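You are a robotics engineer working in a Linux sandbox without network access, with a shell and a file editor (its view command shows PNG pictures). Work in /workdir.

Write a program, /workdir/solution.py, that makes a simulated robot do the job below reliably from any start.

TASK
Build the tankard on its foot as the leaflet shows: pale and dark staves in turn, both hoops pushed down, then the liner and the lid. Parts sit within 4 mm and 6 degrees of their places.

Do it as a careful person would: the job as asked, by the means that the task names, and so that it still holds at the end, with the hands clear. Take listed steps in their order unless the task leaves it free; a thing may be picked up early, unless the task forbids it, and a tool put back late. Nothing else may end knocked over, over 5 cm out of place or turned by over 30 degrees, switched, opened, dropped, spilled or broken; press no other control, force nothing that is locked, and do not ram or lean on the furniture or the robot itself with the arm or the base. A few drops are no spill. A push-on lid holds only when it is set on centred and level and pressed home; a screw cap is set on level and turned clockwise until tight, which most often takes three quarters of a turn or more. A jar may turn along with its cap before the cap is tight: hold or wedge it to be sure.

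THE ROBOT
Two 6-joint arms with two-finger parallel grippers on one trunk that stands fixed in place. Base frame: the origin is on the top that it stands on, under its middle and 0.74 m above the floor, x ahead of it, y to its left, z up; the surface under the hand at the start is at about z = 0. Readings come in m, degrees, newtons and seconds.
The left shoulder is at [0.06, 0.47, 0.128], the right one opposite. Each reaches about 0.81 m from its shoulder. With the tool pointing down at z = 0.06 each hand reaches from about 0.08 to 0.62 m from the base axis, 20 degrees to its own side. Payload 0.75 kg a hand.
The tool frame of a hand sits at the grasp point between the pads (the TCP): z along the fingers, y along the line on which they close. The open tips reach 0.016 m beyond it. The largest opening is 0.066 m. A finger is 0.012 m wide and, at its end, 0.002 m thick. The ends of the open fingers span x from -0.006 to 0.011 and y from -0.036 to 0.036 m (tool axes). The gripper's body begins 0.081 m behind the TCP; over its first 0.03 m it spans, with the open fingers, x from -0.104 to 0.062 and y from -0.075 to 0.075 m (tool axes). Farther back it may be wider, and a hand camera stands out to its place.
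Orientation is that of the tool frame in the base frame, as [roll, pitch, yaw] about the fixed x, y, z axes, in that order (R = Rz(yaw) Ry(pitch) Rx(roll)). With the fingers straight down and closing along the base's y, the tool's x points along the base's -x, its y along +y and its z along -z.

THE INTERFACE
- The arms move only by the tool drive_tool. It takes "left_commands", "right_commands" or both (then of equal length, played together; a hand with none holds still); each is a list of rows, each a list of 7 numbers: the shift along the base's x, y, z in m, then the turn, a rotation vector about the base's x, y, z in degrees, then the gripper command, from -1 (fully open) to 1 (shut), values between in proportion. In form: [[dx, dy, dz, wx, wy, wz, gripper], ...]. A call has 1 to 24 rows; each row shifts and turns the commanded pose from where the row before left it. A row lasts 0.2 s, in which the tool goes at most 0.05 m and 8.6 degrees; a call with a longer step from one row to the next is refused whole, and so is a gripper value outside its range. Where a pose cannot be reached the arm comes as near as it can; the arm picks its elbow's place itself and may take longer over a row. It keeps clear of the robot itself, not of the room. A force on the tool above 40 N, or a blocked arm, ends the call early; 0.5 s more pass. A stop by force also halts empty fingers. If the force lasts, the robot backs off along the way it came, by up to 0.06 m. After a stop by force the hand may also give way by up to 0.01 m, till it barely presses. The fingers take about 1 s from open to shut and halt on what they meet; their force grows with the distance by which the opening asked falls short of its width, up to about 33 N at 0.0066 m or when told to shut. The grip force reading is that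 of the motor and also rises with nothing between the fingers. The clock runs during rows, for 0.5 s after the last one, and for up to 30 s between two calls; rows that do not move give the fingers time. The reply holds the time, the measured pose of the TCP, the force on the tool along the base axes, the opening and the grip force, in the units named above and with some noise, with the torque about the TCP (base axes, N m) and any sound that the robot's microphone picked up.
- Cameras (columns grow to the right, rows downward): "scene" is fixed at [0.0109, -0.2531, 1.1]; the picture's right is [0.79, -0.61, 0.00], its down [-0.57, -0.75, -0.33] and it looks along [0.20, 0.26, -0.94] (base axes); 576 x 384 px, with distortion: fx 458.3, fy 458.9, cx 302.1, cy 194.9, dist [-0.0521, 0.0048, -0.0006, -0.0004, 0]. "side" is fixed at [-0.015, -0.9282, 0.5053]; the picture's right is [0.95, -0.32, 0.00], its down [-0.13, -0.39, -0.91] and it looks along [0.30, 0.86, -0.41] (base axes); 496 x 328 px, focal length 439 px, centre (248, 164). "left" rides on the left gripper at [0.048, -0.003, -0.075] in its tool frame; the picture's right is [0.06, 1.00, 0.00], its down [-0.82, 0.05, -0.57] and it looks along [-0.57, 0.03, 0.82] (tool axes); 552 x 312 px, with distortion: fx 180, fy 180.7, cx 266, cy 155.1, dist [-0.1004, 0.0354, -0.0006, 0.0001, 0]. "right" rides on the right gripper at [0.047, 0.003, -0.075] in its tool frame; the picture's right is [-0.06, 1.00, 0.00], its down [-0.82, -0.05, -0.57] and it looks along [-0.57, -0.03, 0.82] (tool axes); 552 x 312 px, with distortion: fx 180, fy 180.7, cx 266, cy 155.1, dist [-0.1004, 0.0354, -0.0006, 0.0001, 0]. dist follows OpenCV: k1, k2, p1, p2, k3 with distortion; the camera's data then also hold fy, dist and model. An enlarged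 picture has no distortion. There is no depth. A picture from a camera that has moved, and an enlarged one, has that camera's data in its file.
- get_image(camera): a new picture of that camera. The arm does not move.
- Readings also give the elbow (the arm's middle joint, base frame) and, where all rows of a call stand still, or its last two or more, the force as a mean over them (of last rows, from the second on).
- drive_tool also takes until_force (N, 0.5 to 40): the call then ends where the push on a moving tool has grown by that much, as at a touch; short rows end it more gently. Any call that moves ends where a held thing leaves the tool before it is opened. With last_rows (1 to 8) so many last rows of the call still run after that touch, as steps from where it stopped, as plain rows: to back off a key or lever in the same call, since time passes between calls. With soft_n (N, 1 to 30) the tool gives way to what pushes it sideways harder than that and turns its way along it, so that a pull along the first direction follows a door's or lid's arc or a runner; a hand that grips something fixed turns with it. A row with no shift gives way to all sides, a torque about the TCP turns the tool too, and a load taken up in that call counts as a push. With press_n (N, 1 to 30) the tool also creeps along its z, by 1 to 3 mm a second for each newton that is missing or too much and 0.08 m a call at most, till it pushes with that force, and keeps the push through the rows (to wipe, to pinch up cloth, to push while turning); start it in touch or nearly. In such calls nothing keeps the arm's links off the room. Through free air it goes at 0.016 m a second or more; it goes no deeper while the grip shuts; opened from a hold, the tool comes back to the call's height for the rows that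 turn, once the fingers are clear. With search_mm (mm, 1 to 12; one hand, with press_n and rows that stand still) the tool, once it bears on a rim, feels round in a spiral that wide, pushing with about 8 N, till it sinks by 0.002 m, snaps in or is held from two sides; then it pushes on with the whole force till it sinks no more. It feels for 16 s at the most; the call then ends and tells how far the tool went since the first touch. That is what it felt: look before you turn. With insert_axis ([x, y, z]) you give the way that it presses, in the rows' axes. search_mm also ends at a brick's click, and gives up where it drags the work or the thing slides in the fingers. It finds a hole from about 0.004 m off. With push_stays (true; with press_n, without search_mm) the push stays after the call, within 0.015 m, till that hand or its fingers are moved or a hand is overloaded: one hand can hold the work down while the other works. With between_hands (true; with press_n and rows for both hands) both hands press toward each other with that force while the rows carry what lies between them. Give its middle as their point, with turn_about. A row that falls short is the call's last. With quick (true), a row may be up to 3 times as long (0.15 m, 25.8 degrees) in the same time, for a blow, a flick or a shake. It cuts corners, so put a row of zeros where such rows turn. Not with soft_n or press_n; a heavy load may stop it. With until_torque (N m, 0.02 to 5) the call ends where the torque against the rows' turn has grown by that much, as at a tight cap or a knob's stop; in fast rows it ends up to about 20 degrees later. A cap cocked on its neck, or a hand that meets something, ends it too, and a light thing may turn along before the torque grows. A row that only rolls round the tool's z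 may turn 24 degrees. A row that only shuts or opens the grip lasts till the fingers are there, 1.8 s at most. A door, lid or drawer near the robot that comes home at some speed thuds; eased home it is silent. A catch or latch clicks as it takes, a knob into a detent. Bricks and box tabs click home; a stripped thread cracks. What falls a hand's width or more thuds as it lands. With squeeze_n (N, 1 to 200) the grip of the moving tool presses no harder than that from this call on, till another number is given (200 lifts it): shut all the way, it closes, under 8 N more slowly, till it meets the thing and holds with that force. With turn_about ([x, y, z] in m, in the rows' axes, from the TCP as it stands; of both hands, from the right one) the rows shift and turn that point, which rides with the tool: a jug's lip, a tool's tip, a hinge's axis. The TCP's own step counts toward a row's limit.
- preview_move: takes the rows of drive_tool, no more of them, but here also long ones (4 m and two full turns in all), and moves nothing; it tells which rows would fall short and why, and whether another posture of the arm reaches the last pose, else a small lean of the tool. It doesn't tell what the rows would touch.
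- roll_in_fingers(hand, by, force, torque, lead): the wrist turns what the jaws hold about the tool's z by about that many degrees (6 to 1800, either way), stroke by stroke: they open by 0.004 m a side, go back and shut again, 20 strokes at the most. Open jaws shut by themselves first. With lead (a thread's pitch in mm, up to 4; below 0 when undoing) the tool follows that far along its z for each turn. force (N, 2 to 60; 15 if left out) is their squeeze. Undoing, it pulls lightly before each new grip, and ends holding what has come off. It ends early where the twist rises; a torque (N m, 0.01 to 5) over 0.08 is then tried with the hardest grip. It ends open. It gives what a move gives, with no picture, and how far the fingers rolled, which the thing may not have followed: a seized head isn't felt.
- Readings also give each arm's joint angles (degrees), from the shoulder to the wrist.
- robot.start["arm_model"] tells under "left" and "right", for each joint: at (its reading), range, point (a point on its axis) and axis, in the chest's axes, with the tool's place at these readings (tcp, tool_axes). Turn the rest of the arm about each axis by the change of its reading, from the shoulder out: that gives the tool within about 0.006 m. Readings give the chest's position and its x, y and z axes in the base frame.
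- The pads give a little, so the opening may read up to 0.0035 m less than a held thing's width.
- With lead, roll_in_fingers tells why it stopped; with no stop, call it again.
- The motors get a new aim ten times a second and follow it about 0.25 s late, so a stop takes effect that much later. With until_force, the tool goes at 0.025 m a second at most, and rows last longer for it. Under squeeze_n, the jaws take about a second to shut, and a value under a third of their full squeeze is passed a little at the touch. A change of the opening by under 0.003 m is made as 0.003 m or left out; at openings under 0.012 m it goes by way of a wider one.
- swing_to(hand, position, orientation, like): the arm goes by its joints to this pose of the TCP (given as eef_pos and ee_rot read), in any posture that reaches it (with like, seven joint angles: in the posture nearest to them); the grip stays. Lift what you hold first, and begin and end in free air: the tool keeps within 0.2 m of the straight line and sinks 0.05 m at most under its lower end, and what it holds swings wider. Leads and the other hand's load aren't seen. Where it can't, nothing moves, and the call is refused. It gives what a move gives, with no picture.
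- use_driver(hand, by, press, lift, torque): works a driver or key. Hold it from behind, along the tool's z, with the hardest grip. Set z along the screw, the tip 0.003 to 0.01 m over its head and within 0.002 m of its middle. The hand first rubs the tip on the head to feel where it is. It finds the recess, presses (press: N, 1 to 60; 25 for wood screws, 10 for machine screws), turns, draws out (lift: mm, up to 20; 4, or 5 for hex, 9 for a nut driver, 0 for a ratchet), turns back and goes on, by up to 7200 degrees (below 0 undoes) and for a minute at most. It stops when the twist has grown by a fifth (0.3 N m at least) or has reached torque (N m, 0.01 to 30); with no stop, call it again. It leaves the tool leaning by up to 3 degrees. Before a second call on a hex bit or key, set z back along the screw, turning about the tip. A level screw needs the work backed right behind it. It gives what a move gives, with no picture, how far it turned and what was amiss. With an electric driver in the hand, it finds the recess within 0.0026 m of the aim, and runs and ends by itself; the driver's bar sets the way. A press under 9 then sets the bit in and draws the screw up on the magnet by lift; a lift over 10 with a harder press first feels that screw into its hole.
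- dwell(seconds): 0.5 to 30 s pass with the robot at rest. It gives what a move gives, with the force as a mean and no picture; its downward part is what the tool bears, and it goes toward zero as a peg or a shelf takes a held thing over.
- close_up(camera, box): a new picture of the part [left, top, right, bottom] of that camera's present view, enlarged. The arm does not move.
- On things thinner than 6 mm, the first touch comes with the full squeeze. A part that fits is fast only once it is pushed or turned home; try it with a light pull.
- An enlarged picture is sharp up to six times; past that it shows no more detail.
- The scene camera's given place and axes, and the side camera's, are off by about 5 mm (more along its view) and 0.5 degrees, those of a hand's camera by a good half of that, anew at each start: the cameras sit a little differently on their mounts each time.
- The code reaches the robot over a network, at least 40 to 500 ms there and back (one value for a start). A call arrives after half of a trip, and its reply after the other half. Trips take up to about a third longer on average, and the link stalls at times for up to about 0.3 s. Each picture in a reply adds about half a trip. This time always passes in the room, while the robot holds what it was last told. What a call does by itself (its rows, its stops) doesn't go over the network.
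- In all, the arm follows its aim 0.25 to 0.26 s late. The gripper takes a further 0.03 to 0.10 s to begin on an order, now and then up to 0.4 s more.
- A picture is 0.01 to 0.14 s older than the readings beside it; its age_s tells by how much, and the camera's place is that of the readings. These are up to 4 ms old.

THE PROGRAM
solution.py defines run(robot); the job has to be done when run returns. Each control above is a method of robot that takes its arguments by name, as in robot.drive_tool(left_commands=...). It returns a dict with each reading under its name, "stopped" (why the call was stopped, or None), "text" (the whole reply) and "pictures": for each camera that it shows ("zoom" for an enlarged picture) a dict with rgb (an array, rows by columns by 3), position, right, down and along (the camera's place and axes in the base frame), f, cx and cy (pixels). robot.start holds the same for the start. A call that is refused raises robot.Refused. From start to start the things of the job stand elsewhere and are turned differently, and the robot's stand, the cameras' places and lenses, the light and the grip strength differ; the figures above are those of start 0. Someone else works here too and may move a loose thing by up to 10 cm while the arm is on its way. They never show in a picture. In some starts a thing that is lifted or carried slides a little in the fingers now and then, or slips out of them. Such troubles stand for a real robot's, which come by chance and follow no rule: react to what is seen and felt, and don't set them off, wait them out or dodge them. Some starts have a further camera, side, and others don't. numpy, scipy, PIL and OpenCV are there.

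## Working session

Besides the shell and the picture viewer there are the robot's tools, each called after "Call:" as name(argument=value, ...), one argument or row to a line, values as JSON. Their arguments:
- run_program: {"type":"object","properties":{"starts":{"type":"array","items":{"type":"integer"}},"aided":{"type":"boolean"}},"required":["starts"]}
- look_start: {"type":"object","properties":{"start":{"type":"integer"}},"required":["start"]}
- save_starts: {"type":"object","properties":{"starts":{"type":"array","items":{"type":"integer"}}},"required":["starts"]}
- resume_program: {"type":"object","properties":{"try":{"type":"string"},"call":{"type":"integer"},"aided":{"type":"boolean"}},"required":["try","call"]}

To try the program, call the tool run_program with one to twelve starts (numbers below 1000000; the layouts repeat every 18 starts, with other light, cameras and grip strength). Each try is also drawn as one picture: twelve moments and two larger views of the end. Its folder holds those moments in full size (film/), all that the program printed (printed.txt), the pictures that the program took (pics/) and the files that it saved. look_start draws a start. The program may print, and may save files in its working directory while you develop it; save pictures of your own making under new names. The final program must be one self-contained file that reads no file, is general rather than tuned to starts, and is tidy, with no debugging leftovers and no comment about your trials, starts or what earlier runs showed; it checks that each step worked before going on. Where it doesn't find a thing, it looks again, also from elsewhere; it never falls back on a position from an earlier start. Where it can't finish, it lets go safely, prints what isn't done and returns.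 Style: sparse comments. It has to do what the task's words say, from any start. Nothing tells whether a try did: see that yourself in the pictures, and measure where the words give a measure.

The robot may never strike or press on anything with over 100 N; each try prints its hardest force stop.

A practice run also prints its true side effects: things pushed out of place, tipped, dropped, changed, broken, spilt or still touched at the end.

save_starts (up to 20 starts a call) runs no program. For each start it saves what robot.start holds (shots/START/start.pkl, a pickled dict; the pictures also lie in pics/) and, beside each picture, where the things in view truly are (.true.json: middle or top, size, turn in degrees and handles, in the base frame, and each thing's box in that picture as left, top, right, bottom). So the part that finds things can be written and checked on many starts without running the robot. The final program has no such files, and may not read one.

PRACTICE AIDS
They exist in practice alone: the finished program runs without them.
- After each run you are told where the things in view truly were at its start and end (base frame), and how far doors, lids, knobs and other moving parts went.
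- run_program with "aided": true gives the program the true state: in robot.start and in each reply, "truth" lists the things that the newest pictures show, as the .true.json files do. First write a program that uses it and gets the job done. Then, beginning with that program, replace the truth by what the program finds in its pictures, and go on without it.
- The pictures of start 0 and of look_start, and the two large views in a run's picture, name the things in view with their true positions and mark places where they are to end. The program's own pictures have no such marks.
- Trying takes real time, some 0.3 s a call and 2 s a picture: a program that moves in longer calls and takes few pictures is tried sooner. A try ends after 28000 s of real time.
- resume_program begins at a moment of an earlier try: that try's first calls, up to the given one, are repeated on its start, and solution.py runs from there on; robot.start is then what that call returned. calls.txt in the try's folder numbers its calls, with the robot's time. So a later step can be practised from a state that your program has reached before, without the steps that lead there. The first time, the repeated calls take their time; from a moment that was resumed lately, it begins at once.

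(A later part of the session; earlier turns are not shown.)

```bash
cd /workdir && cat src/h_parts.py src/c_task.py e11.py
```

```text
    # -- the loose parts

    def scan(self, arm):
        """Looks from here for the parts whose places are not known."""
        view, bench = arm.look(), self.bench
        keep('scan', view, cam=arm.camera())
        for name in ("handle hoop", "plain hoop", "liner", "lid"):
            if name in bench.loose or name in bench.fitted:
                continue
            part, ground = PARTS[name], bench.ground(0.02)

            def free(P):
                return ((ground.near[..., -1][ground.cells(P)] < 0.021) & (norm(P, axis=-1) > 0.075)
                        & (norm((P - arm.camera()[:3, 3])[..., :2], axis=-1) < 0.4))
            for T in spot(view, arm.camera(), arm.clear, free, part):
                X = apply(inv(arm.camera()) @ T, part.shape.points)
                if (view.shows(X) & arm.clear(X)).mean() > 0.7:
                    fit = self.see(arm, part.shape, T, spread_of([0.005, 0.005, 0.002], [1.5, 1.5, 6], inv(pose(R=T[:3, :3]))))
                    note('SPOT', name, T[:3, 3] * 1e3, fit.pose[:3, 3] * 1e3, round(fit.share, 2))
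                    if fit.share > 0.55 and fit.count > 40:
                        bench.loose[name] = fit.pose
                        break

    def find(self, name):
        """Looks for a part, and for the others that lie on its side."""
        for side in np.array([1, -1, 1]) * PARTS[name].side:
            arm = self.arms[side]
            if name in self.bench.loose:
                return
            arm.set_grip(OPEN)
            for k, _ in enumerate(self.tour(arm, SEARCH_VIEWS)):
                self.scan(arm)
                missing = [n for n in PARTS if PARTS[n].side == side and n not in (*self.bench.loose, *self.bench.fitted)]
                if name in self.bench.loose and (not missing or k > 3):
                    return
        raise Trouble(f"the {name} was not found")

    def plan_part(self, name):
        """The arm, the part's pose as the grasp meets it, the grasp, and the part's pose at its place."""
        part, T = PARTS[name], self.bench.loose[name]
        ground, plans = self.bench.ground(0.008, [T]), []
        for arm, (cost, grasp) in itertools.product(self.arms.values(), part.grasps):
            lifts = part.mouth - part.home[2, 3] + np.array([0.025, 0])
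            there, home = self.easiest(arm, [(0, part.home @ S @ grasp) for S in part.same], ground, part.opening, lifts)
            if there < np.inf:
                here, source = self.easiest(arm, [(0, T @ S @ grasp) for S in part.same], ground, part.opening, (0.04, 0))
                plans.append((cost + here + there + 20 * (arm.sign != part.side), arm, source @ inv(grasp), grasp, home @ inv(grasp)))
        cost, *plan = min(plans, key=lambda plan: plan[0], default=(np.inf,))
        if cost == np.inf:
            raise Trouble(f"the {name} cannot be taken as it lies")
        note('PLAN', name, cost, plan[0].side, deg(np.arccos(-plan[2][2, 2])), deg(heading(plan[1])), (plan[3] @ plan[2])[:2, 3] * 1e3)
        return plan

    def take(self, arm, name, source, grasp, **options):
        """Looks again from close by, as the part may have been moved, and grips it."""
        part, loose = PARTS[name], self.bench.loose
        self.hover(arm, source @ grasp, part.opening)
        level = inv(pose(R=source[:3, :3]))
        fit = self.see(arm, part.shape, source, spread_of([0.004, 0.004, 0.002], [1, 1, 3], level), [loose[name]])
        del loose[name]
        if fit.share < 0.55:
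            raise Lost(f"the {name} has been moved")
        self.grip(arm, part.shape, fit.pose, grasp, part.width, **options)

    def turn_over(self, name):
        """Turns the handle hoop right side up.

        Lifted in a loose grip it swings till it hangs. Gripped hard, it is tipped further and laid down on its far rim.
        """
        part, T = PARTS[name], self.bench.loose[name]
        ground, plans = self.bench.ground(0.008, [T]), []
        middle, corner = apply(T, part.shape.middle) * [1, 1, 0], apply(T, HANDLE_CORNER)
        rests = [pose(middle, rz(heading(T) + rad(a))) @ moved(HANDLE_LYING, -part.shape.middle * [1, 1, 0]) for a in (0, 180, 25, -25, 155, -155)]
        rests = [rest for rest in rests if ground.depth(apply(rest, part.shape.points) + UP * 0.012).max() < 0.001]

        def grasps(T, best, side):
            return [(abs(tilt - best), pinch(apply(T, HANDLE_CORNER), 0.004, deg(heading(T)) + 90 - 90 * side, tilt * side))
                    for tilt in range(0, 61, 5)]

        for arm, side in itertools.product(self.arms.values(), (1, -1)):
            here, first = self.easiest(arm, grasps(T, 35, side), ground, part.opening, (0.14, 0))
            tipped = [way for rest in rests for way in grasps(rest, 70 - deg(np.arccos(-first[2, 2])), -side)]
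            there, last = self.easiest(arm, tipped, ground, part.opening, (0.09, 0))
            plans.append((here + there, arm, first, last))
        cost, arm, first, last = min(plans, key=lambda plan: plan[0])
        if cost == np.inf:
            raise Trouble(f"the {name} cannot be turned over")
        note('FLIP', cost, arm.side, deg(np.arccos(-first[2, 2])), deg(np.arccos(-last[2, 2])), first[:3, 3] * 1e3, last[:3, 3] * 1e3)
        try:
            self.take(arm, name, T, inv(T) @ first, squeeze_n=2.5)
            arm.go(raised(arm.tool(), 0.02), raised(moved(first, (middle - corner) * [1, 1, 0]), 0.14), step=0.012, gently=True, rest=4)
        finally:
            arm.send(arm.still(3), squeeze_n=200)
        arm.go(raised(last, 0.1), step=0.02)
        arm.go(last, step=0.008, gently=True, rest=2)
        self.let_go(arm, part.opening)

    def place_part(self, arm, name, home):
        """The plain hoop slides down by itself; the other parts are taken to their places in the hand."""
        part, watcher = PARTS[name], self.other(arm)
        mouth = moved(home, UP * (part.mouth - home[2, 3]) + self.bench.sway)
        wait = raised(mouth, 0.035 if arm.joints_for(raised(mouth, 0.035) @ inv(arm.held))[1] > 0.002 else 0.025)
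        self.travel(arm, wait @ inv(arm.held), 0.024)
        self.watch(watcher)
        try:
            self.enter(arm, mouth, np.zeros(3), wait, UP * 0.005, part.depth, 0.0008, watcher)
            if name in ("handle hoop", "liner"):
                arm.go(raised(home, 0.012) @ inv(arm.held), step=0.005)
                self.measure(arm, watcher)
                arm.settle(home @ inv(arm.held), apply(arm.held, part.shape.top), 0.007, UP * 0.005, 0.0007)
            if name != "plain hoop":
                top = apply(arm.held, part.shape.top)
                arm.sink(top, apply(home, part.shape.top)[2] - part.press)
                note('seat', (apply(arm.tool(), top) - apply(home, part.shape.top)) * 1e3, deg(turn_of((arm.tool() @ arm.held @ inv(home))[:3, :3])), arm.force)
        except Lost as lost:
            print(f"{name}: {lost}")
        self.bench.fitted[name] = mouth
        self.let_go(arm, part.width + (0.01 if name == "plain hoop" else 0.018))
        self.stand_back(arm)

    def inspect(self, name):
        """Measures with both cameras how a part sits on the tankard; tells how far off it is, where 1 is the most allowed."""
        part, fitted = PARTS[name], self.bench.fitted
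        span = 0.01 if name == "lid" else part.mouth - part.home[2, 3]
        spread = spread_of([0.0015, 0.0015, 0.004], 3, pose(part.shape.top))
        room = np.vstack([apply(raised(part.home, z), part.shape.points) for z in (0, min(span, 0.03 if name == "liner" else 1))])
        found = []
        for _ in self.two_looks():
            views = [(arm, arm.zoom(apply(inv(arm.camera()), room[room[:, 2] > (name == "liner") * 0.11]))) for arm in self.arms.values()]
            for T in [raised(part.home, z) for z in np.arange(0, span + 0.01, 0.012)]:
                fits = [self.see(arm, part.shape, T, spread, [fitted[name]], view) for arm, view in views]
                found.append((np.mean([fit.share for fit in fits]), T @ fuse([fit for fit in fits if fit.share > 0.5], spread)))
                if found[-1][0] > 0.68:
                    break
            share, T = max(found, key=lambda pair: pair[0])
            if share > 0.5:
                fitted[name], miss = T, apply(T, part.shape.top) - apply(part.home, part.shape.top)
                note('INSPECT', name, share, miss * 1e3, deg(turn_of(T[:3, :3] @ part.home[:3, :3].T)))
                tell(name)
                return max(miss[2] / 0.004, norm(miss[:2]) / 0.004, lean(T) / rad(6))
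        del fitted[name]
        raise Lost(f"the {name} is not on the tankard")

    def push_poses(self, name, arm):
        """Ways to push a part down at its rim, as (cost, fingertip, the tool at the touch, the tool clear of it).

        The handle hoop is high up, where a slanting push would lean the staves. It gets one open finger,
        right under the wrist, while the other hangs in the tankard.
        """
        (r, z), T = PARTS[name].rim, self.bench.fitted[name]
        for azimuth in np.arange(45, 181, 15) * arm.sign:
            out, touch = polar(1, rad(azimuth)), apply(T, polar(r, rad(azimuth) - heading(T), z))
            cost = -8000 * (touch - apply(T, UP * z))[2]
            if name != "handle hoop":
                for tilt in (25, 35) if abs(azimuth + 90) > 40 or "handle hoop" not in self.bench.fitted else ():
                    R = pinch(touch, 0, azimuth, tilt)[:3, :3]
                    yield cost + tilt, NIB, pose(touch - R @ NIB, R), pose(touch - R @ NIB + (out + UP) * 0.02, R)
            elif abs(azimuth + 90) > 20:
                over = touch + out * 0.005 + UP * ((LINER_TOP if "liner" in self.bench.fitted else STAVE_TOP) + 0.014 - touch[2])
                for side, tilt in itertools.product((1, -1), (0, 10)):
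                    tip = TIPS + [0, side * (PUSH_OPENING / 2 + 0.001), 0]
                    R = turn(np.cross(UP, out) * rad(7)) @ pinch(touch, 0, azimuth + 90 * side, tilt)[:3, :3]
                    yield 2 * cost + 3 * tilt, tip, pose(touch - R @ tip, R), pose(over - R @ tip, R)

    def push(self, name):
        """Pushes a part down where it is highest."""
        part, bench = PARTS[name], self.bench
        ground = bench.ground(0.008, [*bench.standing.values(), *bench.fitted.values()])
        opening = PUSH_OPENING * (name == "handle hoop")
        cost, arm, tip, T, clear = min(((cost + self.strain(arm, way[1:], ground, opening), arm, *way)
                                        for arm in self.arms.values() for cost, *way in self.push_poses(name, arm)), key=lambda plan: plan[0])
        if cost == np.inf:
            raise Trouble(f"the {name} is out of reach")
        touch = apply(T, tip)
        out = unit(touch * [1, 1, 0])
        arm.set_grip(opening)
        self.travel(arm, clear)
        self.fix(arm)
        arm.go(moved(T, out * 0.005 + UP * 0.013), step=0.008, gently=True)
        if arm.settle(T, tip, 0.008, (out + UP) * 0.004, 0.0008) < 0.002:
            arm.sink(tip, max(part.home[2, 3] + part.rim[1], touch[2] - 0.01) - (0.008 if opening else 0.004))
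        note('PUSH', name, arm.side, cost, deg(np.arctan2(out[1], out[0])), (apply(arm.tool(), tip) - touch) @ np.c_[out, np.cross(UP, out), UP] * 1e3, arm.force)
        arm.go(moved(arm.tool(), out * 0.004 + UP * 0.01), clear, step=0.008, gently=True)
        self.stand_back(arm)

    def drive_home(self, name, least):
        """Pushes a part at least so often, and on till it sits well; tells whether it does."""
        for pushes in range(6):
            off = self.inspect(name)
            if pushes >= least and off < (0.8 if pushes < least + 2 else 1):
                return True
            if pushes < 5:
                self.push(name)
        if off > 2:
            raise Trouble(f"the {name} does not go down")
        return False

    def fit_part(self, name):
        """Tells whether the part sits within its tolerance."""
        for _ in range(8):
            self.check_staves()
            self.find(name)
            try:
                if self.bench.loose[name][2, 2] < 0:
                    self.turn_over(name)
                    continue
                arm, source, grasp, home = self.plan_part(name)
                self.take(arm, name, source, grasp)
                arm.lift()
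                self.see_held(arm)
                self.place_part(arm, name, home)
                return self.drive_home(name, "hoop" in name)
            except Trouble as trouble:
                note('RETRY', name, str(trouble))
                if name in self.bench.fitted:
                    raise
                for arm in self.arms.values():
                    self.put_back(arm)
        raise Trouble(f"the {name} could not be fitted")

    # -- the whole

    def build(self):
        self.find_bench()
        set_foot(self)  # dev
        self.calibrate()
        self.build_staves()
        self.todo.remove("staves")
        tell('staves'); save_job(self)
        self.fit_parts()

    def fit_parts(self):
        for name in PARTS:
            if name in self.bench.fitted: continue  # dev
            if name == "lid" and not self.drive_home("handle hoop", 0):
                self.todo.append("handle hoop")
            if self.fit_part(name):
                self.todo.remove(name)
            save_job(self, name.split()[0] + '.pkl')  # dev

    def wind_up(self):
        for step, arm in itertools.product((self.put_back, self.park), self.arms.values()):
            with contextlib.suppress(Trouble, self.robot.Refused):
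                step(arm)


# ------------------------------------------------- how the parts are handled

def pinch(middle, depth, azimuth, tilt):
    """The tool with its shut tips some depth past a point. Its camera is on the side of azimuth, and it leans that way."""
    R = rz(rad(azimuth + 180)) @ DOWN @ ry(-rad(tilt))
    return pose(middle + depth * R[:, 2] - R @ TIPS, R)


def way_out(T):
    return unit(UP - T[:3, 2])


def wall_grasps(radius, top, bite, most, places=(0,)):
    return [(tilt, pinch(polar(radius, rad(a), top), bite / np.cos(rad(tilt)), a + azimuth, tilt))
            for a in places for azimuth in (90, -90) for tilt in range(0, most + 1, 5)]


def headings(step, T=np.eye(4)):
    return [pose(R=rz(rad(a))) @ T for a in range(0, 360, step)]


STAVE_TOP = GROOVE_FLOOR + STAVE_LENGTH
LINER_TOP = BOSS_TOP + 0.127
HANDLE_BAR = np.array([[56, 0, 9], [66, 0, 9], [76, 0, 6], [82, 0, -4], [82, 0, -18], [82, 0, -32], [74, 0, -46], [62, 0, -48]]) / 1000
HANDLE_CORNER, HANDLE_LYING = np.array([0.08, 0, 0]), pose(UP * 0.0222, ry(rad(-28)))
ROUND, AS_IS = headings(15), [np.eye(4)]

# For each part: how it looks and may lie, its grasps with their costs, the turns that leave it the same,
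# the opening before a grasp and the width in it, its place, at which height and how far it has to enter,
# how far it is pressed past its place, and the radius and height at which it can be pushed.
PARTS = {
    "plain hoop": SimpleNamespace(
        shape=PLAIN, side=1, patches=[ring_patch(0.0478)], rests=[AS_IS],
        grasps=wall_grasps(0.0478, 0.016, 0.0095, 30), same=ROUND, opening=0.028, width=0.003,
        home=pose(UP * (GROOVE_FLOOR + 0.036)), mouth=STAVE_TOP, depth=0.0015, rim=(0.0468, 0.016)),
    "handle hoop": SimpleNamespace(
        shape=HANDLED, side=-1,
        patches=[ring_patch(0.0458), patch(WALNUT, HANDLE_BAR, np.vstack([HANDLE_BAR + [0, y, 0] for y in (-0.03, 0.03)]))],
        rests=[headings(10, T) for T in (HANDLE_LYING, pose(UP * 0.016, rx(np.pi)), pose(UP * 0.061))],
        grasps=[(abs(tilt - 15), pinch([0.08, 0, 0.003], 0.009, 0, tilt)) for tilt in range(5, 56, 5)],
        same=AS_IS, opening=0.04, width=0.0155,
        home=pose(UP * (GROOVE_FLOOR + 0.096), rz(rad(-90))), mouth=STAVE_TOP, depth=0.004, press=0.0, rim=(0.0455, 0.016)),
    "liner": SimpleNamespace(
        shape=LINER, side=1, patches=[disc_patch(STEEL, 0.033, 0.127)], rests=[AS_IS],
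        grasps=wall_grasps(0.032, 0.127, 0.0125, 45), same=ROUND, opening=0.026, width=0.003,
        home=pose(UP * BOSS_TOP), mouth=STAVE_TOP, depth=0.005, press=0.004, rim=(0.029, 0.127)),
    "lid": SimpleNamespace(
        shape=LID, side=-1, patches=[disc_patch(WALNUT, 0.039, 0.012)], rests=[AS_IS],
        grasps=[(tilt, pinch([0, 0, 0.034], 0.009, 0, tilt)) for tilt in range(0, 36, 5)], same=ROUND, opening=0.05, width=0.023,
        home=pose(UP * (LINER_TOP - 0.008)), mouth=LINER_TOP, depth=0.003, press=0.009, rim=(0.028, 0.014)),
}

def main(robot):
    job=Job(robot) if 'BLOB' not in globals() else load_job(robot,BLOB)
    try:
        job.fit_parts() if job.bench else job.build()
    except (Trouble,robot.Refused) as e:
        note('TROUBLE',str(e)); print(e); tell('fail')
        for arm in job.arms.values(): keep('fail',arm.look(),cam=arm.camera())
    if job.bench: job.wind_up()
    tell('end'); print('not done:' if job.todo else 'done',*job.todo)
```

```bash
cd /workdir && cat src/d_arm.py src/e_bench.py
```

```text
# ---------------------------------------------------------------- the arms

JOINTS = [0, 1, 3, 4, 5, 6]
ROW_SHIFT, ROW_TURN = 0.04, rad(8)
SHOULDER = np.eye(6)[1]
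RUN_UP = rad([0.35, 0.5, 0.9, 0.8, 0.9, 0.6])


class Arm:
    """One arm: its kinematics, its calibration against the jig and its moves."""

    def __init__(self, robot, side):
        self.robot, self.side, self.sign = robot, side, 1 if side == "left" else -1
        # The shape in the fingers, its pose in the tool's frame as this hand's camera and as both cameras
        # see it, where it was taken from and the opening at which it was gripped.
        self.load, self.sits, self.held, self.source, self.gripped = None, None, None, None, 0.0
        model = robot.start["arm_model"][side]
        point = np.array(model["point"]) + robot.start["chest position"]
        self.shoulder = point[1]
        self.upper, self.fore = norm(point[3] - point[1]), norm(point[5] - point[3])
        self.hand = norm(np.array(model["tcp"]) + robot.start["chest position"] - point[5])
        self.crook = np.arccos((point[3] - point[1])[2] / self.upper) * np.sign(model["at"][1] + 11) - rad(model["at"][1])
        sense = np.sign(model["axis"][0][2])
        self.sense = np.array([sense, 1, 1, sense, 1, sense])
        self.limits = np.sort(rad(np.array(model["range"])[JOINTS]) * self.sense[:, None], 1)
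        self.read(robot.start)
        self.lens = View(robot.start["pictures"][side])
        self.mount = inv(self.told) @ self.lens.told
        self.way = np.zeros(6)
        # How far the command must lead each joint for it to move up, or down.
        self.lead = rad([[0.16, -0.2, -0.03, 0.17, 0.22, 0.18], [-0.16, -2.2, -0.94, -0.15, -0.28, -0.18]])
        self.command, self.grip = self.forward(self.q - rad([0, 0.87, 0.38, 0, 0, 0])), -1.0
        # Calibration: joint offsets, sag, the camera's seat and the base's place.
        self.jig = np.eye(4)
        self.state = np.zeros(21)
        self.cov = np.diag(np.r_[rad([2, 2, 2.5, 3, 3, 3]), rad([0.3, 0.5, 1.0]), [0.003] * 3, rad([0.4] * 3),
                                 [0.015, 0.015, 0.003], rad([0.4, 0.4, 1.5])] ** 2)
        self.fixed_at = None

    # -- kinematics

    def frames(self, q):
        base = rz(q[0])
        elbow = self.shoulder + base @ ry(q[1] + self.crook)[:, 2] * self.upper
        R = base @ ry(q[1] + q[2])
        wrist = elbow + R[:, 2] * self.fore
        R = R @ rz(q[3]) @ ry(q[4]) @ rz(q[5])
        return elbow, wrist, pose(wrist + R[:, 2] * self.hand, R)

    def forward(self, q):
        return self.frames(q)[2]

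    def stretch(self, T):
        return norm(T[:3, 3] - T[:3, 2] * self.hand - self.shoulder)

    def inverse(self, T):
        w = T[:3, 3] - T[:3, 2] * self.hand - self.shoulder
        d, a, b = norm(w), self.upper, self.fore
        bend = np.arccos(np.clip((d * d - a * a - b * b) / (2 * a * b), -1, 1))
        upper = np.arctan2(np.hypot(w[0], w[1]), w[2]) - np.arctan2(b * np.sin(bend), a + b * np.cos(bend))
        base = np.arctan2(w[1], w[0])
        R = (rz(base) @ ry(upper + bend)).T @ T[:3, :3]
        return np.array([base, upper - self.crook, bend + self.crook, np.arctan2(R[1, 2], R[0, 2]),
                         np.arccos(np.clip(R[2, 2], -1, 1)), np.arctan2(R[2, 1], -R[2, 0])])

    def refined(self, q, T, trust):
        """Joint readings that agree better with the reading T of the tool."""
        back, weight = inv(self.forward(q)), np.array([25, 25, 25, 1, 1, 1])
        J = np.stack([weight * twist_of(back @ self.forward(q + d)) / 1e-5 for d in np.eye(6) * 1e-5], 1)
        return q + np.linalg.solve(J.T @ J + trust * np.eye(6), J.T @ (weight * twist_of(back @ T)))

    def offsets(self, q, state):
        fore = q[1] + q[2]
        wrist = np.sin(fore) * np.cos(q[4]) + np.cos(fore) * np.sin(q[4]) * np.cos(q[3])
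        return state[:6] + [0, state[6] * (np.sin(q[1] + self.crook) + 0.6 * np.sin(fore)),
                            state[7] * np.sin(fore), 0, state[8] * wrist, 0]

    def tool_at(self, q, state=None):
        state = self.state if state is None else state
        return twist(state[15:]) @ inv(self.jig) @ self.forward(q + self.offsets(q, state))

    def seat(self, state=None):
        return self.mount @ twist((self.state if state is None else state)[9:15])

    def tool(self):
        return self.tool_at(self.q)

    def camera(self):
        return self.tool() @ self.seat()

    def joints_for(self, T):
        """The readings at which the tool truly is at T, and how much room is left to the limits."""
        own = self.jig @ inv(twist(self.state[15:])) @ T
        q = self.inverse(own)
        q = q - self.offsets(q - self.state[:6], self.state)
        span = self.upper + self.fore
        spare = min(span - 0.002 - self.stretch(own), span - 0.002 - self.stretch(self.forward(q)),
                    0.15 * (np.minimum(q - self.limits[:, 0], self.limits[:, 1] - q).min() - rad(2)),
                    0.15 * (q[4] - rad(12)), 0.15 * (q[2] - self.crook - rad(6)))
        return q, spare

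    # -- calibration

    def linearised(self, measure):
        T = measure(self.state)
        return T, np.stack([twist_of(inv(T) @ measure(self.state + d)) / 1e-5 for d in np.eye(21) * 1e-5], 1)

    def learn(self, H, fit, floor):
        noise = np.linalg.inv(fit.info + np.eye(6)) + np.diag(floor ** 2)
        plain = np.linalg.solve(fit.info + np.eye(6), np.linalg.inv(fit.cov) @ fit.x)
        gain = self.cov @ H.T @ np.linalg.inv(H @ self.cov @ H.T + noise)
        self.state = self.state + gain @ plain
        self.cov = self.cov - gain @ H @ self.cov

    def seat_camera(self):
        """Finds how the camera sits on the open hand from the fingertips in its picture."""
        view = self.look()
        T, H = self.linearised(lambda s: inv(self.seat(s)))
        spread = spread_of(0.003, 0.3)
        starts = [T @ pose(d) for d in itertools.product((-0.003, 0, 0.003), repeat=3)]
        fit = max((Fit([view], finger_edges, T, spread, (4, 3, 2), s) for s in starts), key=lambda f: f.count)
        if fit.share > 0.6:
            self.learn(H, fit, np.r_[[0.0002] * 3, [rad(0.1)] * 3])
        return fit.share > 0.6

    def locate(self, views, marks):
        """Corrects the calibration by the fixed edges, marks(eye), in pictures taken from the present pose."""
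        if self.fixed_at is not None:
            drift = rad(0.03) + min(0.002 * np.abs(self.q - self.fixed_at).max(), rad(0.1))
            self.cov[:6, :6] += np.eye(6) * drift ** 2
        for _ in range(1 if self.fixed_at is not None else 2):
            T, H = self.linearised(lambda s: inv(self.tool_at(self.q, s) @ self.seat(s)))
            spread = H @ self.cov @ H.T
            fit = Fit(views, marks, T, spread, (5, 3, 2, 1.5))
            if fit.share < 0.55 or self.fixed_at is None:
                wide = spread + spread_of(0.004, 0.7)
                poses = T @ twists(np.random.default_rng(0).multivariate_normal(np.zeros(6), wide, 1500))
                fits = [Fit(views, marks, T, wide, (12, 8, 5, 3, 2), poses[i])
                        for i in np.argsort(-jig_scores(views[0], poses))[:5]]
                best = max(fits, key=lambda f: f.count)
                fit = best if best.count > 1.15 * fit.count else fit
            if fit.count < 45 or fit.share < 0.35:
                return None
            before = self.cov
            self.learn(H, fit, np.r_[[0.0001] * 3, [rad(0.05)] * 3])
            if self.fixed_at is None:
                self.cov, self.fixed_at = before, self.q
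        self.fixed_at = self.q
        return fit

    # -- pictures

    def view_of(self, picture):
        """A resting arm creeps, so each picture also renews its readings."""
        view = View(picture)
        self.q = self.refined(self.q, view.told @ inv(self.mount), 1e-4)
        return view

    def look(self):
        return self.view_of(self.robot.get_image(camera=self.side)["pictures"][self.side])

    def zoom(self, X, margin=6):
        """An enlarged picture round these points of the camera's frame."""
        uv = self.lens.pixels(X)
        half = ((np.ptp(uv, axis=0) / 2 + margin) / self.lens.size).max().clip(0.09, 0.49) * self.lens.size
        middle = ((uv.min(0) + uv.max(0)) / 2).clip(half, self.lens.size - half)
        box = [int(v) for v in np.r_[middle - half, middle + half]]
        return self.view_of(self.robot.close_up(camera=self.side, box=box)["pictures"]["zoom"])

    def clear(self, X):
        """Which points of the camera's frame lie ahead of the fingers or between them."""
        x, y, z = np.moveaxis(X @ self.seat()[:3, :3].T, -1, 0)
        return (x > -0.52 * z) | (np.abs(y) < 5 * self.width * z)

    def solids(self, but=None):
        fingers = [solid(self.tool(), finger_corners(self.width, s)) for s in (1, -1)]
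        return fingers + ([self.load.solid(self.tool() @ self.held)] if self.load not in (None, but) else [])

    def points(self):
        """Points on the hand and its load, in the tool's frame."""
        return np.vstack([hand_points(self.width)] + ([apply(self.held, self.load.points)] if self.load else []))

    # -- moves

    def read(self, reply):
        key = self.side + "_"
        self.told = pose(reply[key + "eef_pos"], Rotation.from_euler("xyz", reply[key + "ee_rot"], degrees=True).as_matrix())
        self.q = self.refined(rad(np.array(reply[key + "joint angles"])[JOINTS]) * self.sense, self.told, 1)
        self.width = reply[key + "grip_width"]
        self.force = np.array(reply[key + "contact_force"])
        self.stopped = reply["stopped"]

    def aim(self):
        return self.inverse(self.command)

    def rows_to(self, T):
        shift, spin = T[:3, 3] - self.command[:3, 3], turn_of(T[:3, :3] @ self.command[:3, :3].T)
        n = max(1, int(np.ceil(max(norm(shift) / 0.048, norm(spin) / rad(8.4)))))
        self.command = T
        return [[*map(float, shift / n), *map(float, deg(spin) / n), self.grip]] * n

    def send(self, rows, **options):
        for i in range(0, len(rows), 24):
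            self.read(self.robot.drive_tool(**{self.side + "_commands": rows[i:i + 24]}, **options))
            if self.stopped:
                self.command, self.way = self.told, np.zeros(6)
            if self.load and (self.width < 0.4 * self.gripped or "left the tool" in (self.stopped or "")):
                self.load = None
                raise Lost("it slipped out of the fingers")
            if self.stopped:
                return False
        return True

    def still(self, n=1):
        return [[0.0] * 6 + [self.grip]] * n

    def set_grip(self, width, wait=1, **options):
        self.grip = float(np.clip(1 - 2 * width / OPEN, -1, 1))
        return self.send(self.still(wait), **options)

    def usual_lead(self, q, way):
        sag = SHOULDER * rad(0.2 if way[1] > 0 else 1.3) * (np.sin(q[1] + self.crook) - 0.52)
        return np.where(way > 0, self.lead[0], self.lead[1]) - sag

    def rows_along(self, path, gently):
        """Rows through joint readings, each joint's command leading it across its dead band.

        Going gently, the shoulder is given a row of its own to turn about, so that the tool does not dip.
        """
        rows, at, lead = [], self.q.copy(), self.aim() - self.q
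        for q in path:
            go = np.abs(q - at) > rad([0.035, 0.05, 0.05, 0.08, 0.08, 0.15])
            way = np.where(go, np.sign(q - at), self.way)
            usual = self.usual_lead(q, way)
            lead = np.where(way != self.way, usual, np.where(go, np.clip(lead, usual - rad(0.5), usual + rad(0.5)), lead))
            if gently and (way != self.way)[1]:
                rows += self.rows_to(self.forward(at + lead))
            self.way, at = way, np.where(go, q, at)
            rows += self.rows_to(self.forward(at + lead))
        return rows

    def follow(self, path, gently=False, rest=1, free=True):
        """Moves through joint readings. A move in free air also teaches how far the joints trail."""
        driven = np.ptp([self.q, *path], axis=0) > rad(0.2)
        if not self.send(self.rows_along(path, gently) + self.still(rest)):
            return False
        surprise = (self.aim() - self.q - self.usual_lead(self.q, self.way)).clip(-rad(0.7), rad(0.7))
        self.lead[(self.way <= 0) * 1, range(6)] += 0.08 * surprise * driven * free
        return True

    def sunk_to(self, q, point, z):
        """The readings at which the shoulder alone has brought this point of the tool to height z."""
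        here, there = (apply(self.tool_at(q + d * SHOULDER), point)[2] for d in (0, 0.01))
        return q + SHOULDER * 0.01 * (z - here) / (there - here)

    def settle(self, T, point, above, back, tolerance, tries=7):
        """Stops above T so that the shoulder alone will bring this point of the tool down within tolerance.

        The joints stick in very small moves, so they come in with a run-up from back, as often as it takes.
        Tells by how much the point will miss.
        """
        target = apply(T, point)
        goal = self.sunk_to(self.joints_for(T)[0], point, target[2] + above)
        points, hover = np.array([point, point, (0, 0, 0)]), self.tool_at(goal)
        run_up = self.joints_for(moved(hover, back))[0] - goal
        choices = [np.where(np.abs(run_up) < RUN_UP, RUN_UP * s, run_up) for s in itertools.product((1, -1), repeat=6)]
        run_up = min(choices, key=lambda d: norm(apply(self.tool_at(goal + d), points) - apply(hover, points) - back))
        bias, count, active = np.zeros(6), np.ones(6), np.ones(6, bool)
        for _ in range(tries):
            if not self.follow([np.where(active, goal + bias + s * run_up, self.q) for s in (1, 1, 0.5, 0)], gently=True):
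                return np.inf
            miss = apply(self.tool_at(self.sunk_to(self.q, point, target[2])), point) - target
            ahead, aside = np.abs(miss @ rz(self.q[0])[:, :2]) > tolerance
            note('settle', miss @ rz(self.q[0]) * 1e3, (apply(self.tool(), point) - target)[2] * 1e3, deg(self.q - goal), active * 1)
            if not (ahead or aside):
                break
            ahead |= (apply(self.tool(), point) - target)[2] < above - 0.005
            count += active
            bias = bias + active * (goal - self.q).clip(-rad(1), rad(1)) / np.minimum(count, 3)
            active = np.array([aside, ahead, ahead, aside, ahead, aside])
        return norm(miss)

    def sink(self, point, z):
        q = self.sunk_to(self.q, point, z)
        return self.follow(np.linspace(self.q, q, 2 + int(abs(q - self.q)[1] / rad(0.4)))[1:], gently=True, rest=2, free=False)

    def line(self, A, B, step=ROW_SHIFT):
        """Poses from A to B on a straight line, turning the way that the wrist allows."""
        qa, qb = self.joints_for(A)[0], self.joints_for(B)[0]
        R = B[:3, :3] @ A[:3, :3].T
        yaw = np.arctan2(R[1, 0] - R[0, 1], R[0, 0] + R[1, 1])
        wanted = (qb - qa)[0] - (qb - qa)[5]
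        yaw = wanted + wrap(yaw - wanted)
        swing = turn_of(rz(-yaw) @ R)
        shift = B[:3, 3] - A[:3, 3]
        n = max(1, int(np.ceil(max(norm(shift) / step, np.hypot(yaw, norm(swing)) / ROW_TURN))))
        return [pose(A[:3, 3] + s * shift, rz(s * yaw) @ turn(s * swing) @ A[:3, :3]) for s in np.arange(1, n + 1) / n]

    def through(self, poses, step=ROW_SHIFT):
        out = [self.tool()]
        for T in poses:
            out += self.line(out[-1], T, step)
        return out[1:]

    def go(self, *poses, step=ROW_SHIFT, **options):
        path = [self.joints_for(T) for T in self.through(poses, step)]
        if min(spare for _, spare in path) < -0.004:
            raise Trouble(f"the {self.side} arm cannot reach")
        return self.follow([q for q, _ in path], **options)

    def lift(self):
        self.go(raised(self.tool(), 0.034), step=0.01, gently=True)

    def tools_at(self, Q):
        """The tool's poses for many joint readings at once."""
        Q = Q + self.offsets(self.q, self.state)
        base = Rotation.from_euler("z", Q[:, :1])
        upper = base * Rotation.from_euler("y", Q[:, 1:2] + self.crook)
        fore = base * Rotation.from_euler("y", Q[:, 1:2] + Q[:, 2:3])
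        M = np.tile(np.eye(4), (len(Q), 1, 1))
        M[:, :3, :3] = (fore * Rotation.from_euler("ZYZ", Q[:, 3:])).as_matrix()
        M[:, :3, 3] = self.shoulder + upper.apply(UP * self.upper) + fore.apply(UP * self.fore) + M[:, :3, 2] * self.hand
        return twist(self.state[15:]) @ inv(self.jig) @ M

    def route(self, goal, points, ground):
        """Joint readings from here to goal that keep these points of the tool above the ground."""
        s = np.linspace(0, 1, 31)[:, None]
        bumps = np.maximum(0, 1 - 3 * np.abs(s - [1 / 3, 2 / 3]))
        rng = np.random.default_rng(0)
        width = rad([6, 10, 14, 8, 14, 10])

        def paths(X):
            Q = self.q + s * (goal - self.q) + bumps @ X
            low = np.minimum(self.limits[:, 0] + rad(3), np.minimum(self.q, goal))
            high = np.maximum(self.limits[:, 1] - rad(3), np.maximum(self.q, goal))
            low[[2, 4]] = np.minimum([self.crook + rad(15), rad(15)], np.minimum(self.q, goal)[[2, 4]])
            return Q.clip(low, high)

        def judge(X):
            Q = paths(X)
            M = self.tools_at(Q.reshape(-1, 6))
            depth = ground.depth(points @ M[:, :3, :3].transpose(0, 2, 1) + M[:, None, :3, 3]).max(1).reshape(len(X), -1)
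            length = norm(np.diff(Q, axis=1), axis=2).sum(1)
            allowed = np.maximum(0, np.maximum(depth[:, :1] * (1 - 5 * s.T), depth[:, -1:] * (5 * s.T - 4)))
            over = np.maximum(0, depth - allowed)
            return length + 60 * over.sum(1) + 200 * over.max(1), over.max(1)

        best = np.zeros((1, 2, 6))
        for k in range(24):
            cost, over = judge(best)
            if over[0] < 0.001 and (k == 0 or k % 8 == 0):
                return paths(best[:1])[0]
            X = best[rng.integers(len(best), size=200)] + rng.normal(size=(200, 2, 6)) * width * 0.7 ** (k % 8)
            X = np.concatenate([best, X])
            best = X[np.argsort(judge(X)[0])[:8]]
        if judge(best)[1][0] > 0.005:
            raise Trouble(f"there is no free way for the {self.side} arm")
        return paths(best[:1])[0]

    def travel(self, T, ground):
        """Goes to T round what stands about."""
        goal, spare = self.joints_for(T)
        if spare < -0.004:
            raise Trouble(f"the {self.side} arm cannot reach")
        Q = self.route(goal, self.points(), ground)
        M = self.tools_at(Q)
        if np.abs(Q - np.linspace(Q[0], Q[-1], len(Q))).max() > rad(20): note('DETOUR', self.side, deg(np.abs(Q - np.linspace(Q[0], Q[-1], len(Q))).max(0)), M[[0, -1], :3, 3].ravel() * 1e3)
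        steps = np.maximum(np.abs(np.diff(Q, axis=0)).max(1) / rad(7), norm(np.diff(M[:, :3, 3], axis=0), axis=1) / ROW_SHIFT)
        time = np.r_[0, np.cumsum(steps + 1e-6)] / (0.7 if self.load else 1)
        ticks = np.linspace(0, time[-1], int(time[-1]) + 2)
        ticks = np.r_[ticks[1:-1], (ticks[-2] + 3 * ticks[-1]) / 4, ticks[-1]]
        if not self.follow(np.stack([np.interp(ticks, time, q) for q in Q.T], 1), rest=2):
            raise Trouble(f"the {self.side} arm was stopped on its way")


# --------------------------------------------------------------- the bench

class Ground:
    """Heights of what stands about, grown by a margin. Each block is (points round its outline, top)."""
    CELL, LOW, SIZE = 0.002, np.array([-0.6, -0.7]), (560, 700)

    def __init__(self, blocks, margin):
        self.heights = np.zeros(self.SIZE, np.float32)
        for outline, top in sorted(blocks, key=lambda block: block[1]):
            cells = np.round((np.asarray(outline)[:, :2] - self.LOW) / self.CELL).astype(np.int32)
            cv2.fillConvexPoly(self.heights, cv2.convexHull(cells[:, ::-1].copy()), float(top))
        # Beside a block the ground falls away steeply, so depth also tells how near its side a point is.
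        self.near = [self.heights]
        for k in range(round(margin / self.CELL)):
            shape = cv2.MORPH_CROSS if k % 2 == 0 else cv2.MORPH_RECT
            self.near.append(cv2.dilate(self.near[-1], cv2.getStructuringElement(shape, (3, 3))))
        self.near, self.margin = np.stack(self.near, -1), margin

    def cells(self, P):
        return tuple(np.moveaxis(np.round((P[..., :2] - self.LOW) / self.CELL).clip(0, np.array(self.SIZE) - 1).astype(int), -1, 0))

    def depth(self, P):
        """How far each point is inside the margin; more than the margin means a touch."""
        i, j = self.cells(P)
        z = P[..., 2]
        out = np.zeros(z.shape, np.float32)
        close = self.near[i, j, -1] + self.margin > z
        under = self.near[i[close], j[close]] - z[close][:, None]
        aside = self.CELL * np.arange(self.near.shape[-1])
        out[close] = self.margin - np.maximum(aside, -under).min(1) + 0.3 * np.maximum(under[:, 0], 0)
        return out


def rectangle(x0, x1, y0, y1):
    return np.array([[x0, y0], [x1, y0], [x1, y1], [x0, y1]])


def disc(middle, r):
    return np.asarray(middle)[:2] + circle(r, 0, 16)[:, :2]


def posts(r, top):
    return np.vstack([circle(r, z, 16)[:, :3] for z in (0, top)])


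class Bench:
    """What is known of the things on the bench."""

    def __init__(self, jig):
        self.jig = jig
        self.racked = {(side, k): rack_place(side, k) for side in (1, -1) for k in range(6)}
        self.standing, self.loose, self.fitted = {}, {}, {}
        self.sway = np.zeros(3)

    def things(self, but=()):
        staves = [(STAVE, T) for T in (*self.racked.values(), *self.standing.values())]
        parts = [(PARTS[name].shape, T) for name, T in (*self.loose.items(), *self.fitted.items())]
        return [(shape, T) for shape, T in staves + parts if all(T is not other for other in but)]

    def solids(self, but=()):
        return [solid(pose(STAND), posts(STAND_RADIUS - 0.006, STAND_TOP))] + [shape.solid(T) for shape, T in self.things(but)]

    def ring(self, low):
        """The foot and the standing staves from some height up, as one shape."""
        def edges(eye):
            rows = np.vstack([foot_edges(eye)] + [placed(T, stave_edges(apply(inv(T), eye))) for T in self.standing.values()])
            rows = rows[rows[:, 2] > low]
            return rows[::len(rows) // 700 + 1]
        return SimpleNamespace(edges=edges, points=np.vstack([circle(0.046, z, 12)[:, :3] for z in (low, STAVE_TOP)]))

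    def marks(self, solids):
        """The fixed edges that a camera can see past these further solids."""
        solids = solids + self.solids()
        staves = self.racked or (self.standing if len(self.standing) == 12 else {})

        def model(eye):
            edges = [placed(T, stave_edges(apply(inv(T), eye))[::3]) for T in staves.values()]
            return unhidden(np.vstack([jig_edges(eye)] + [e[e[:, 2] > BOSS_TOP] for e in edges]), eye, solids)
        return model

    def ground(self, margin, but=(), more=()):
        base = inv(self.jig)
        blocks = [(disc([0, 0], FOOT_RADIUS), BOSS_TOP), (rectangle(-0.07, 0.07, -0.07, 0.07), PLATE_TOP),
                  (disc(STAND, STAND_RADIUS), STAND_TOP), (disc(base[:3, 3], 0.065), 1.2)]
        for side in (1, -1):
            mount = apply(base, [0.06, 0.47 * side, 0])
            blocks += [(rectangle(-0.14, 0.15, side * RACK_Y - 0.018, side * RACK_Y + 0.018), RACK_TOP),
                       (disc(mount, 0.11), 0.04), (disc(mount, 0.065), 0.2), (rectangle(-0.6, 0.5, side * 0.56, side * 0.7), 0.12)]
        # The leaflet leans back behind the jig; the next kit lies to the left.
        blocks += [(rectangle(0.155 + d, 0.5, -0.215, 0.215), 1.65 * (d + 0.02)) for d in np.arange(0, 0.17, 0.02)]
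        blocks += [(rectangle(-0.13, 0.14, 0.39, 0.7), 0.05), (rectangle(0.14, 0.5, 0.47, 0.7), 0.3), (rectangle(0.37, 0.5, -0.7, 0.7), 0.5)]
        things = [apply(T, shape.points) for shape, T in self.things(but)]
        return Ground(blocks + [(points, points[:, 2].max()) for points in (*things, *more)], margin)
```

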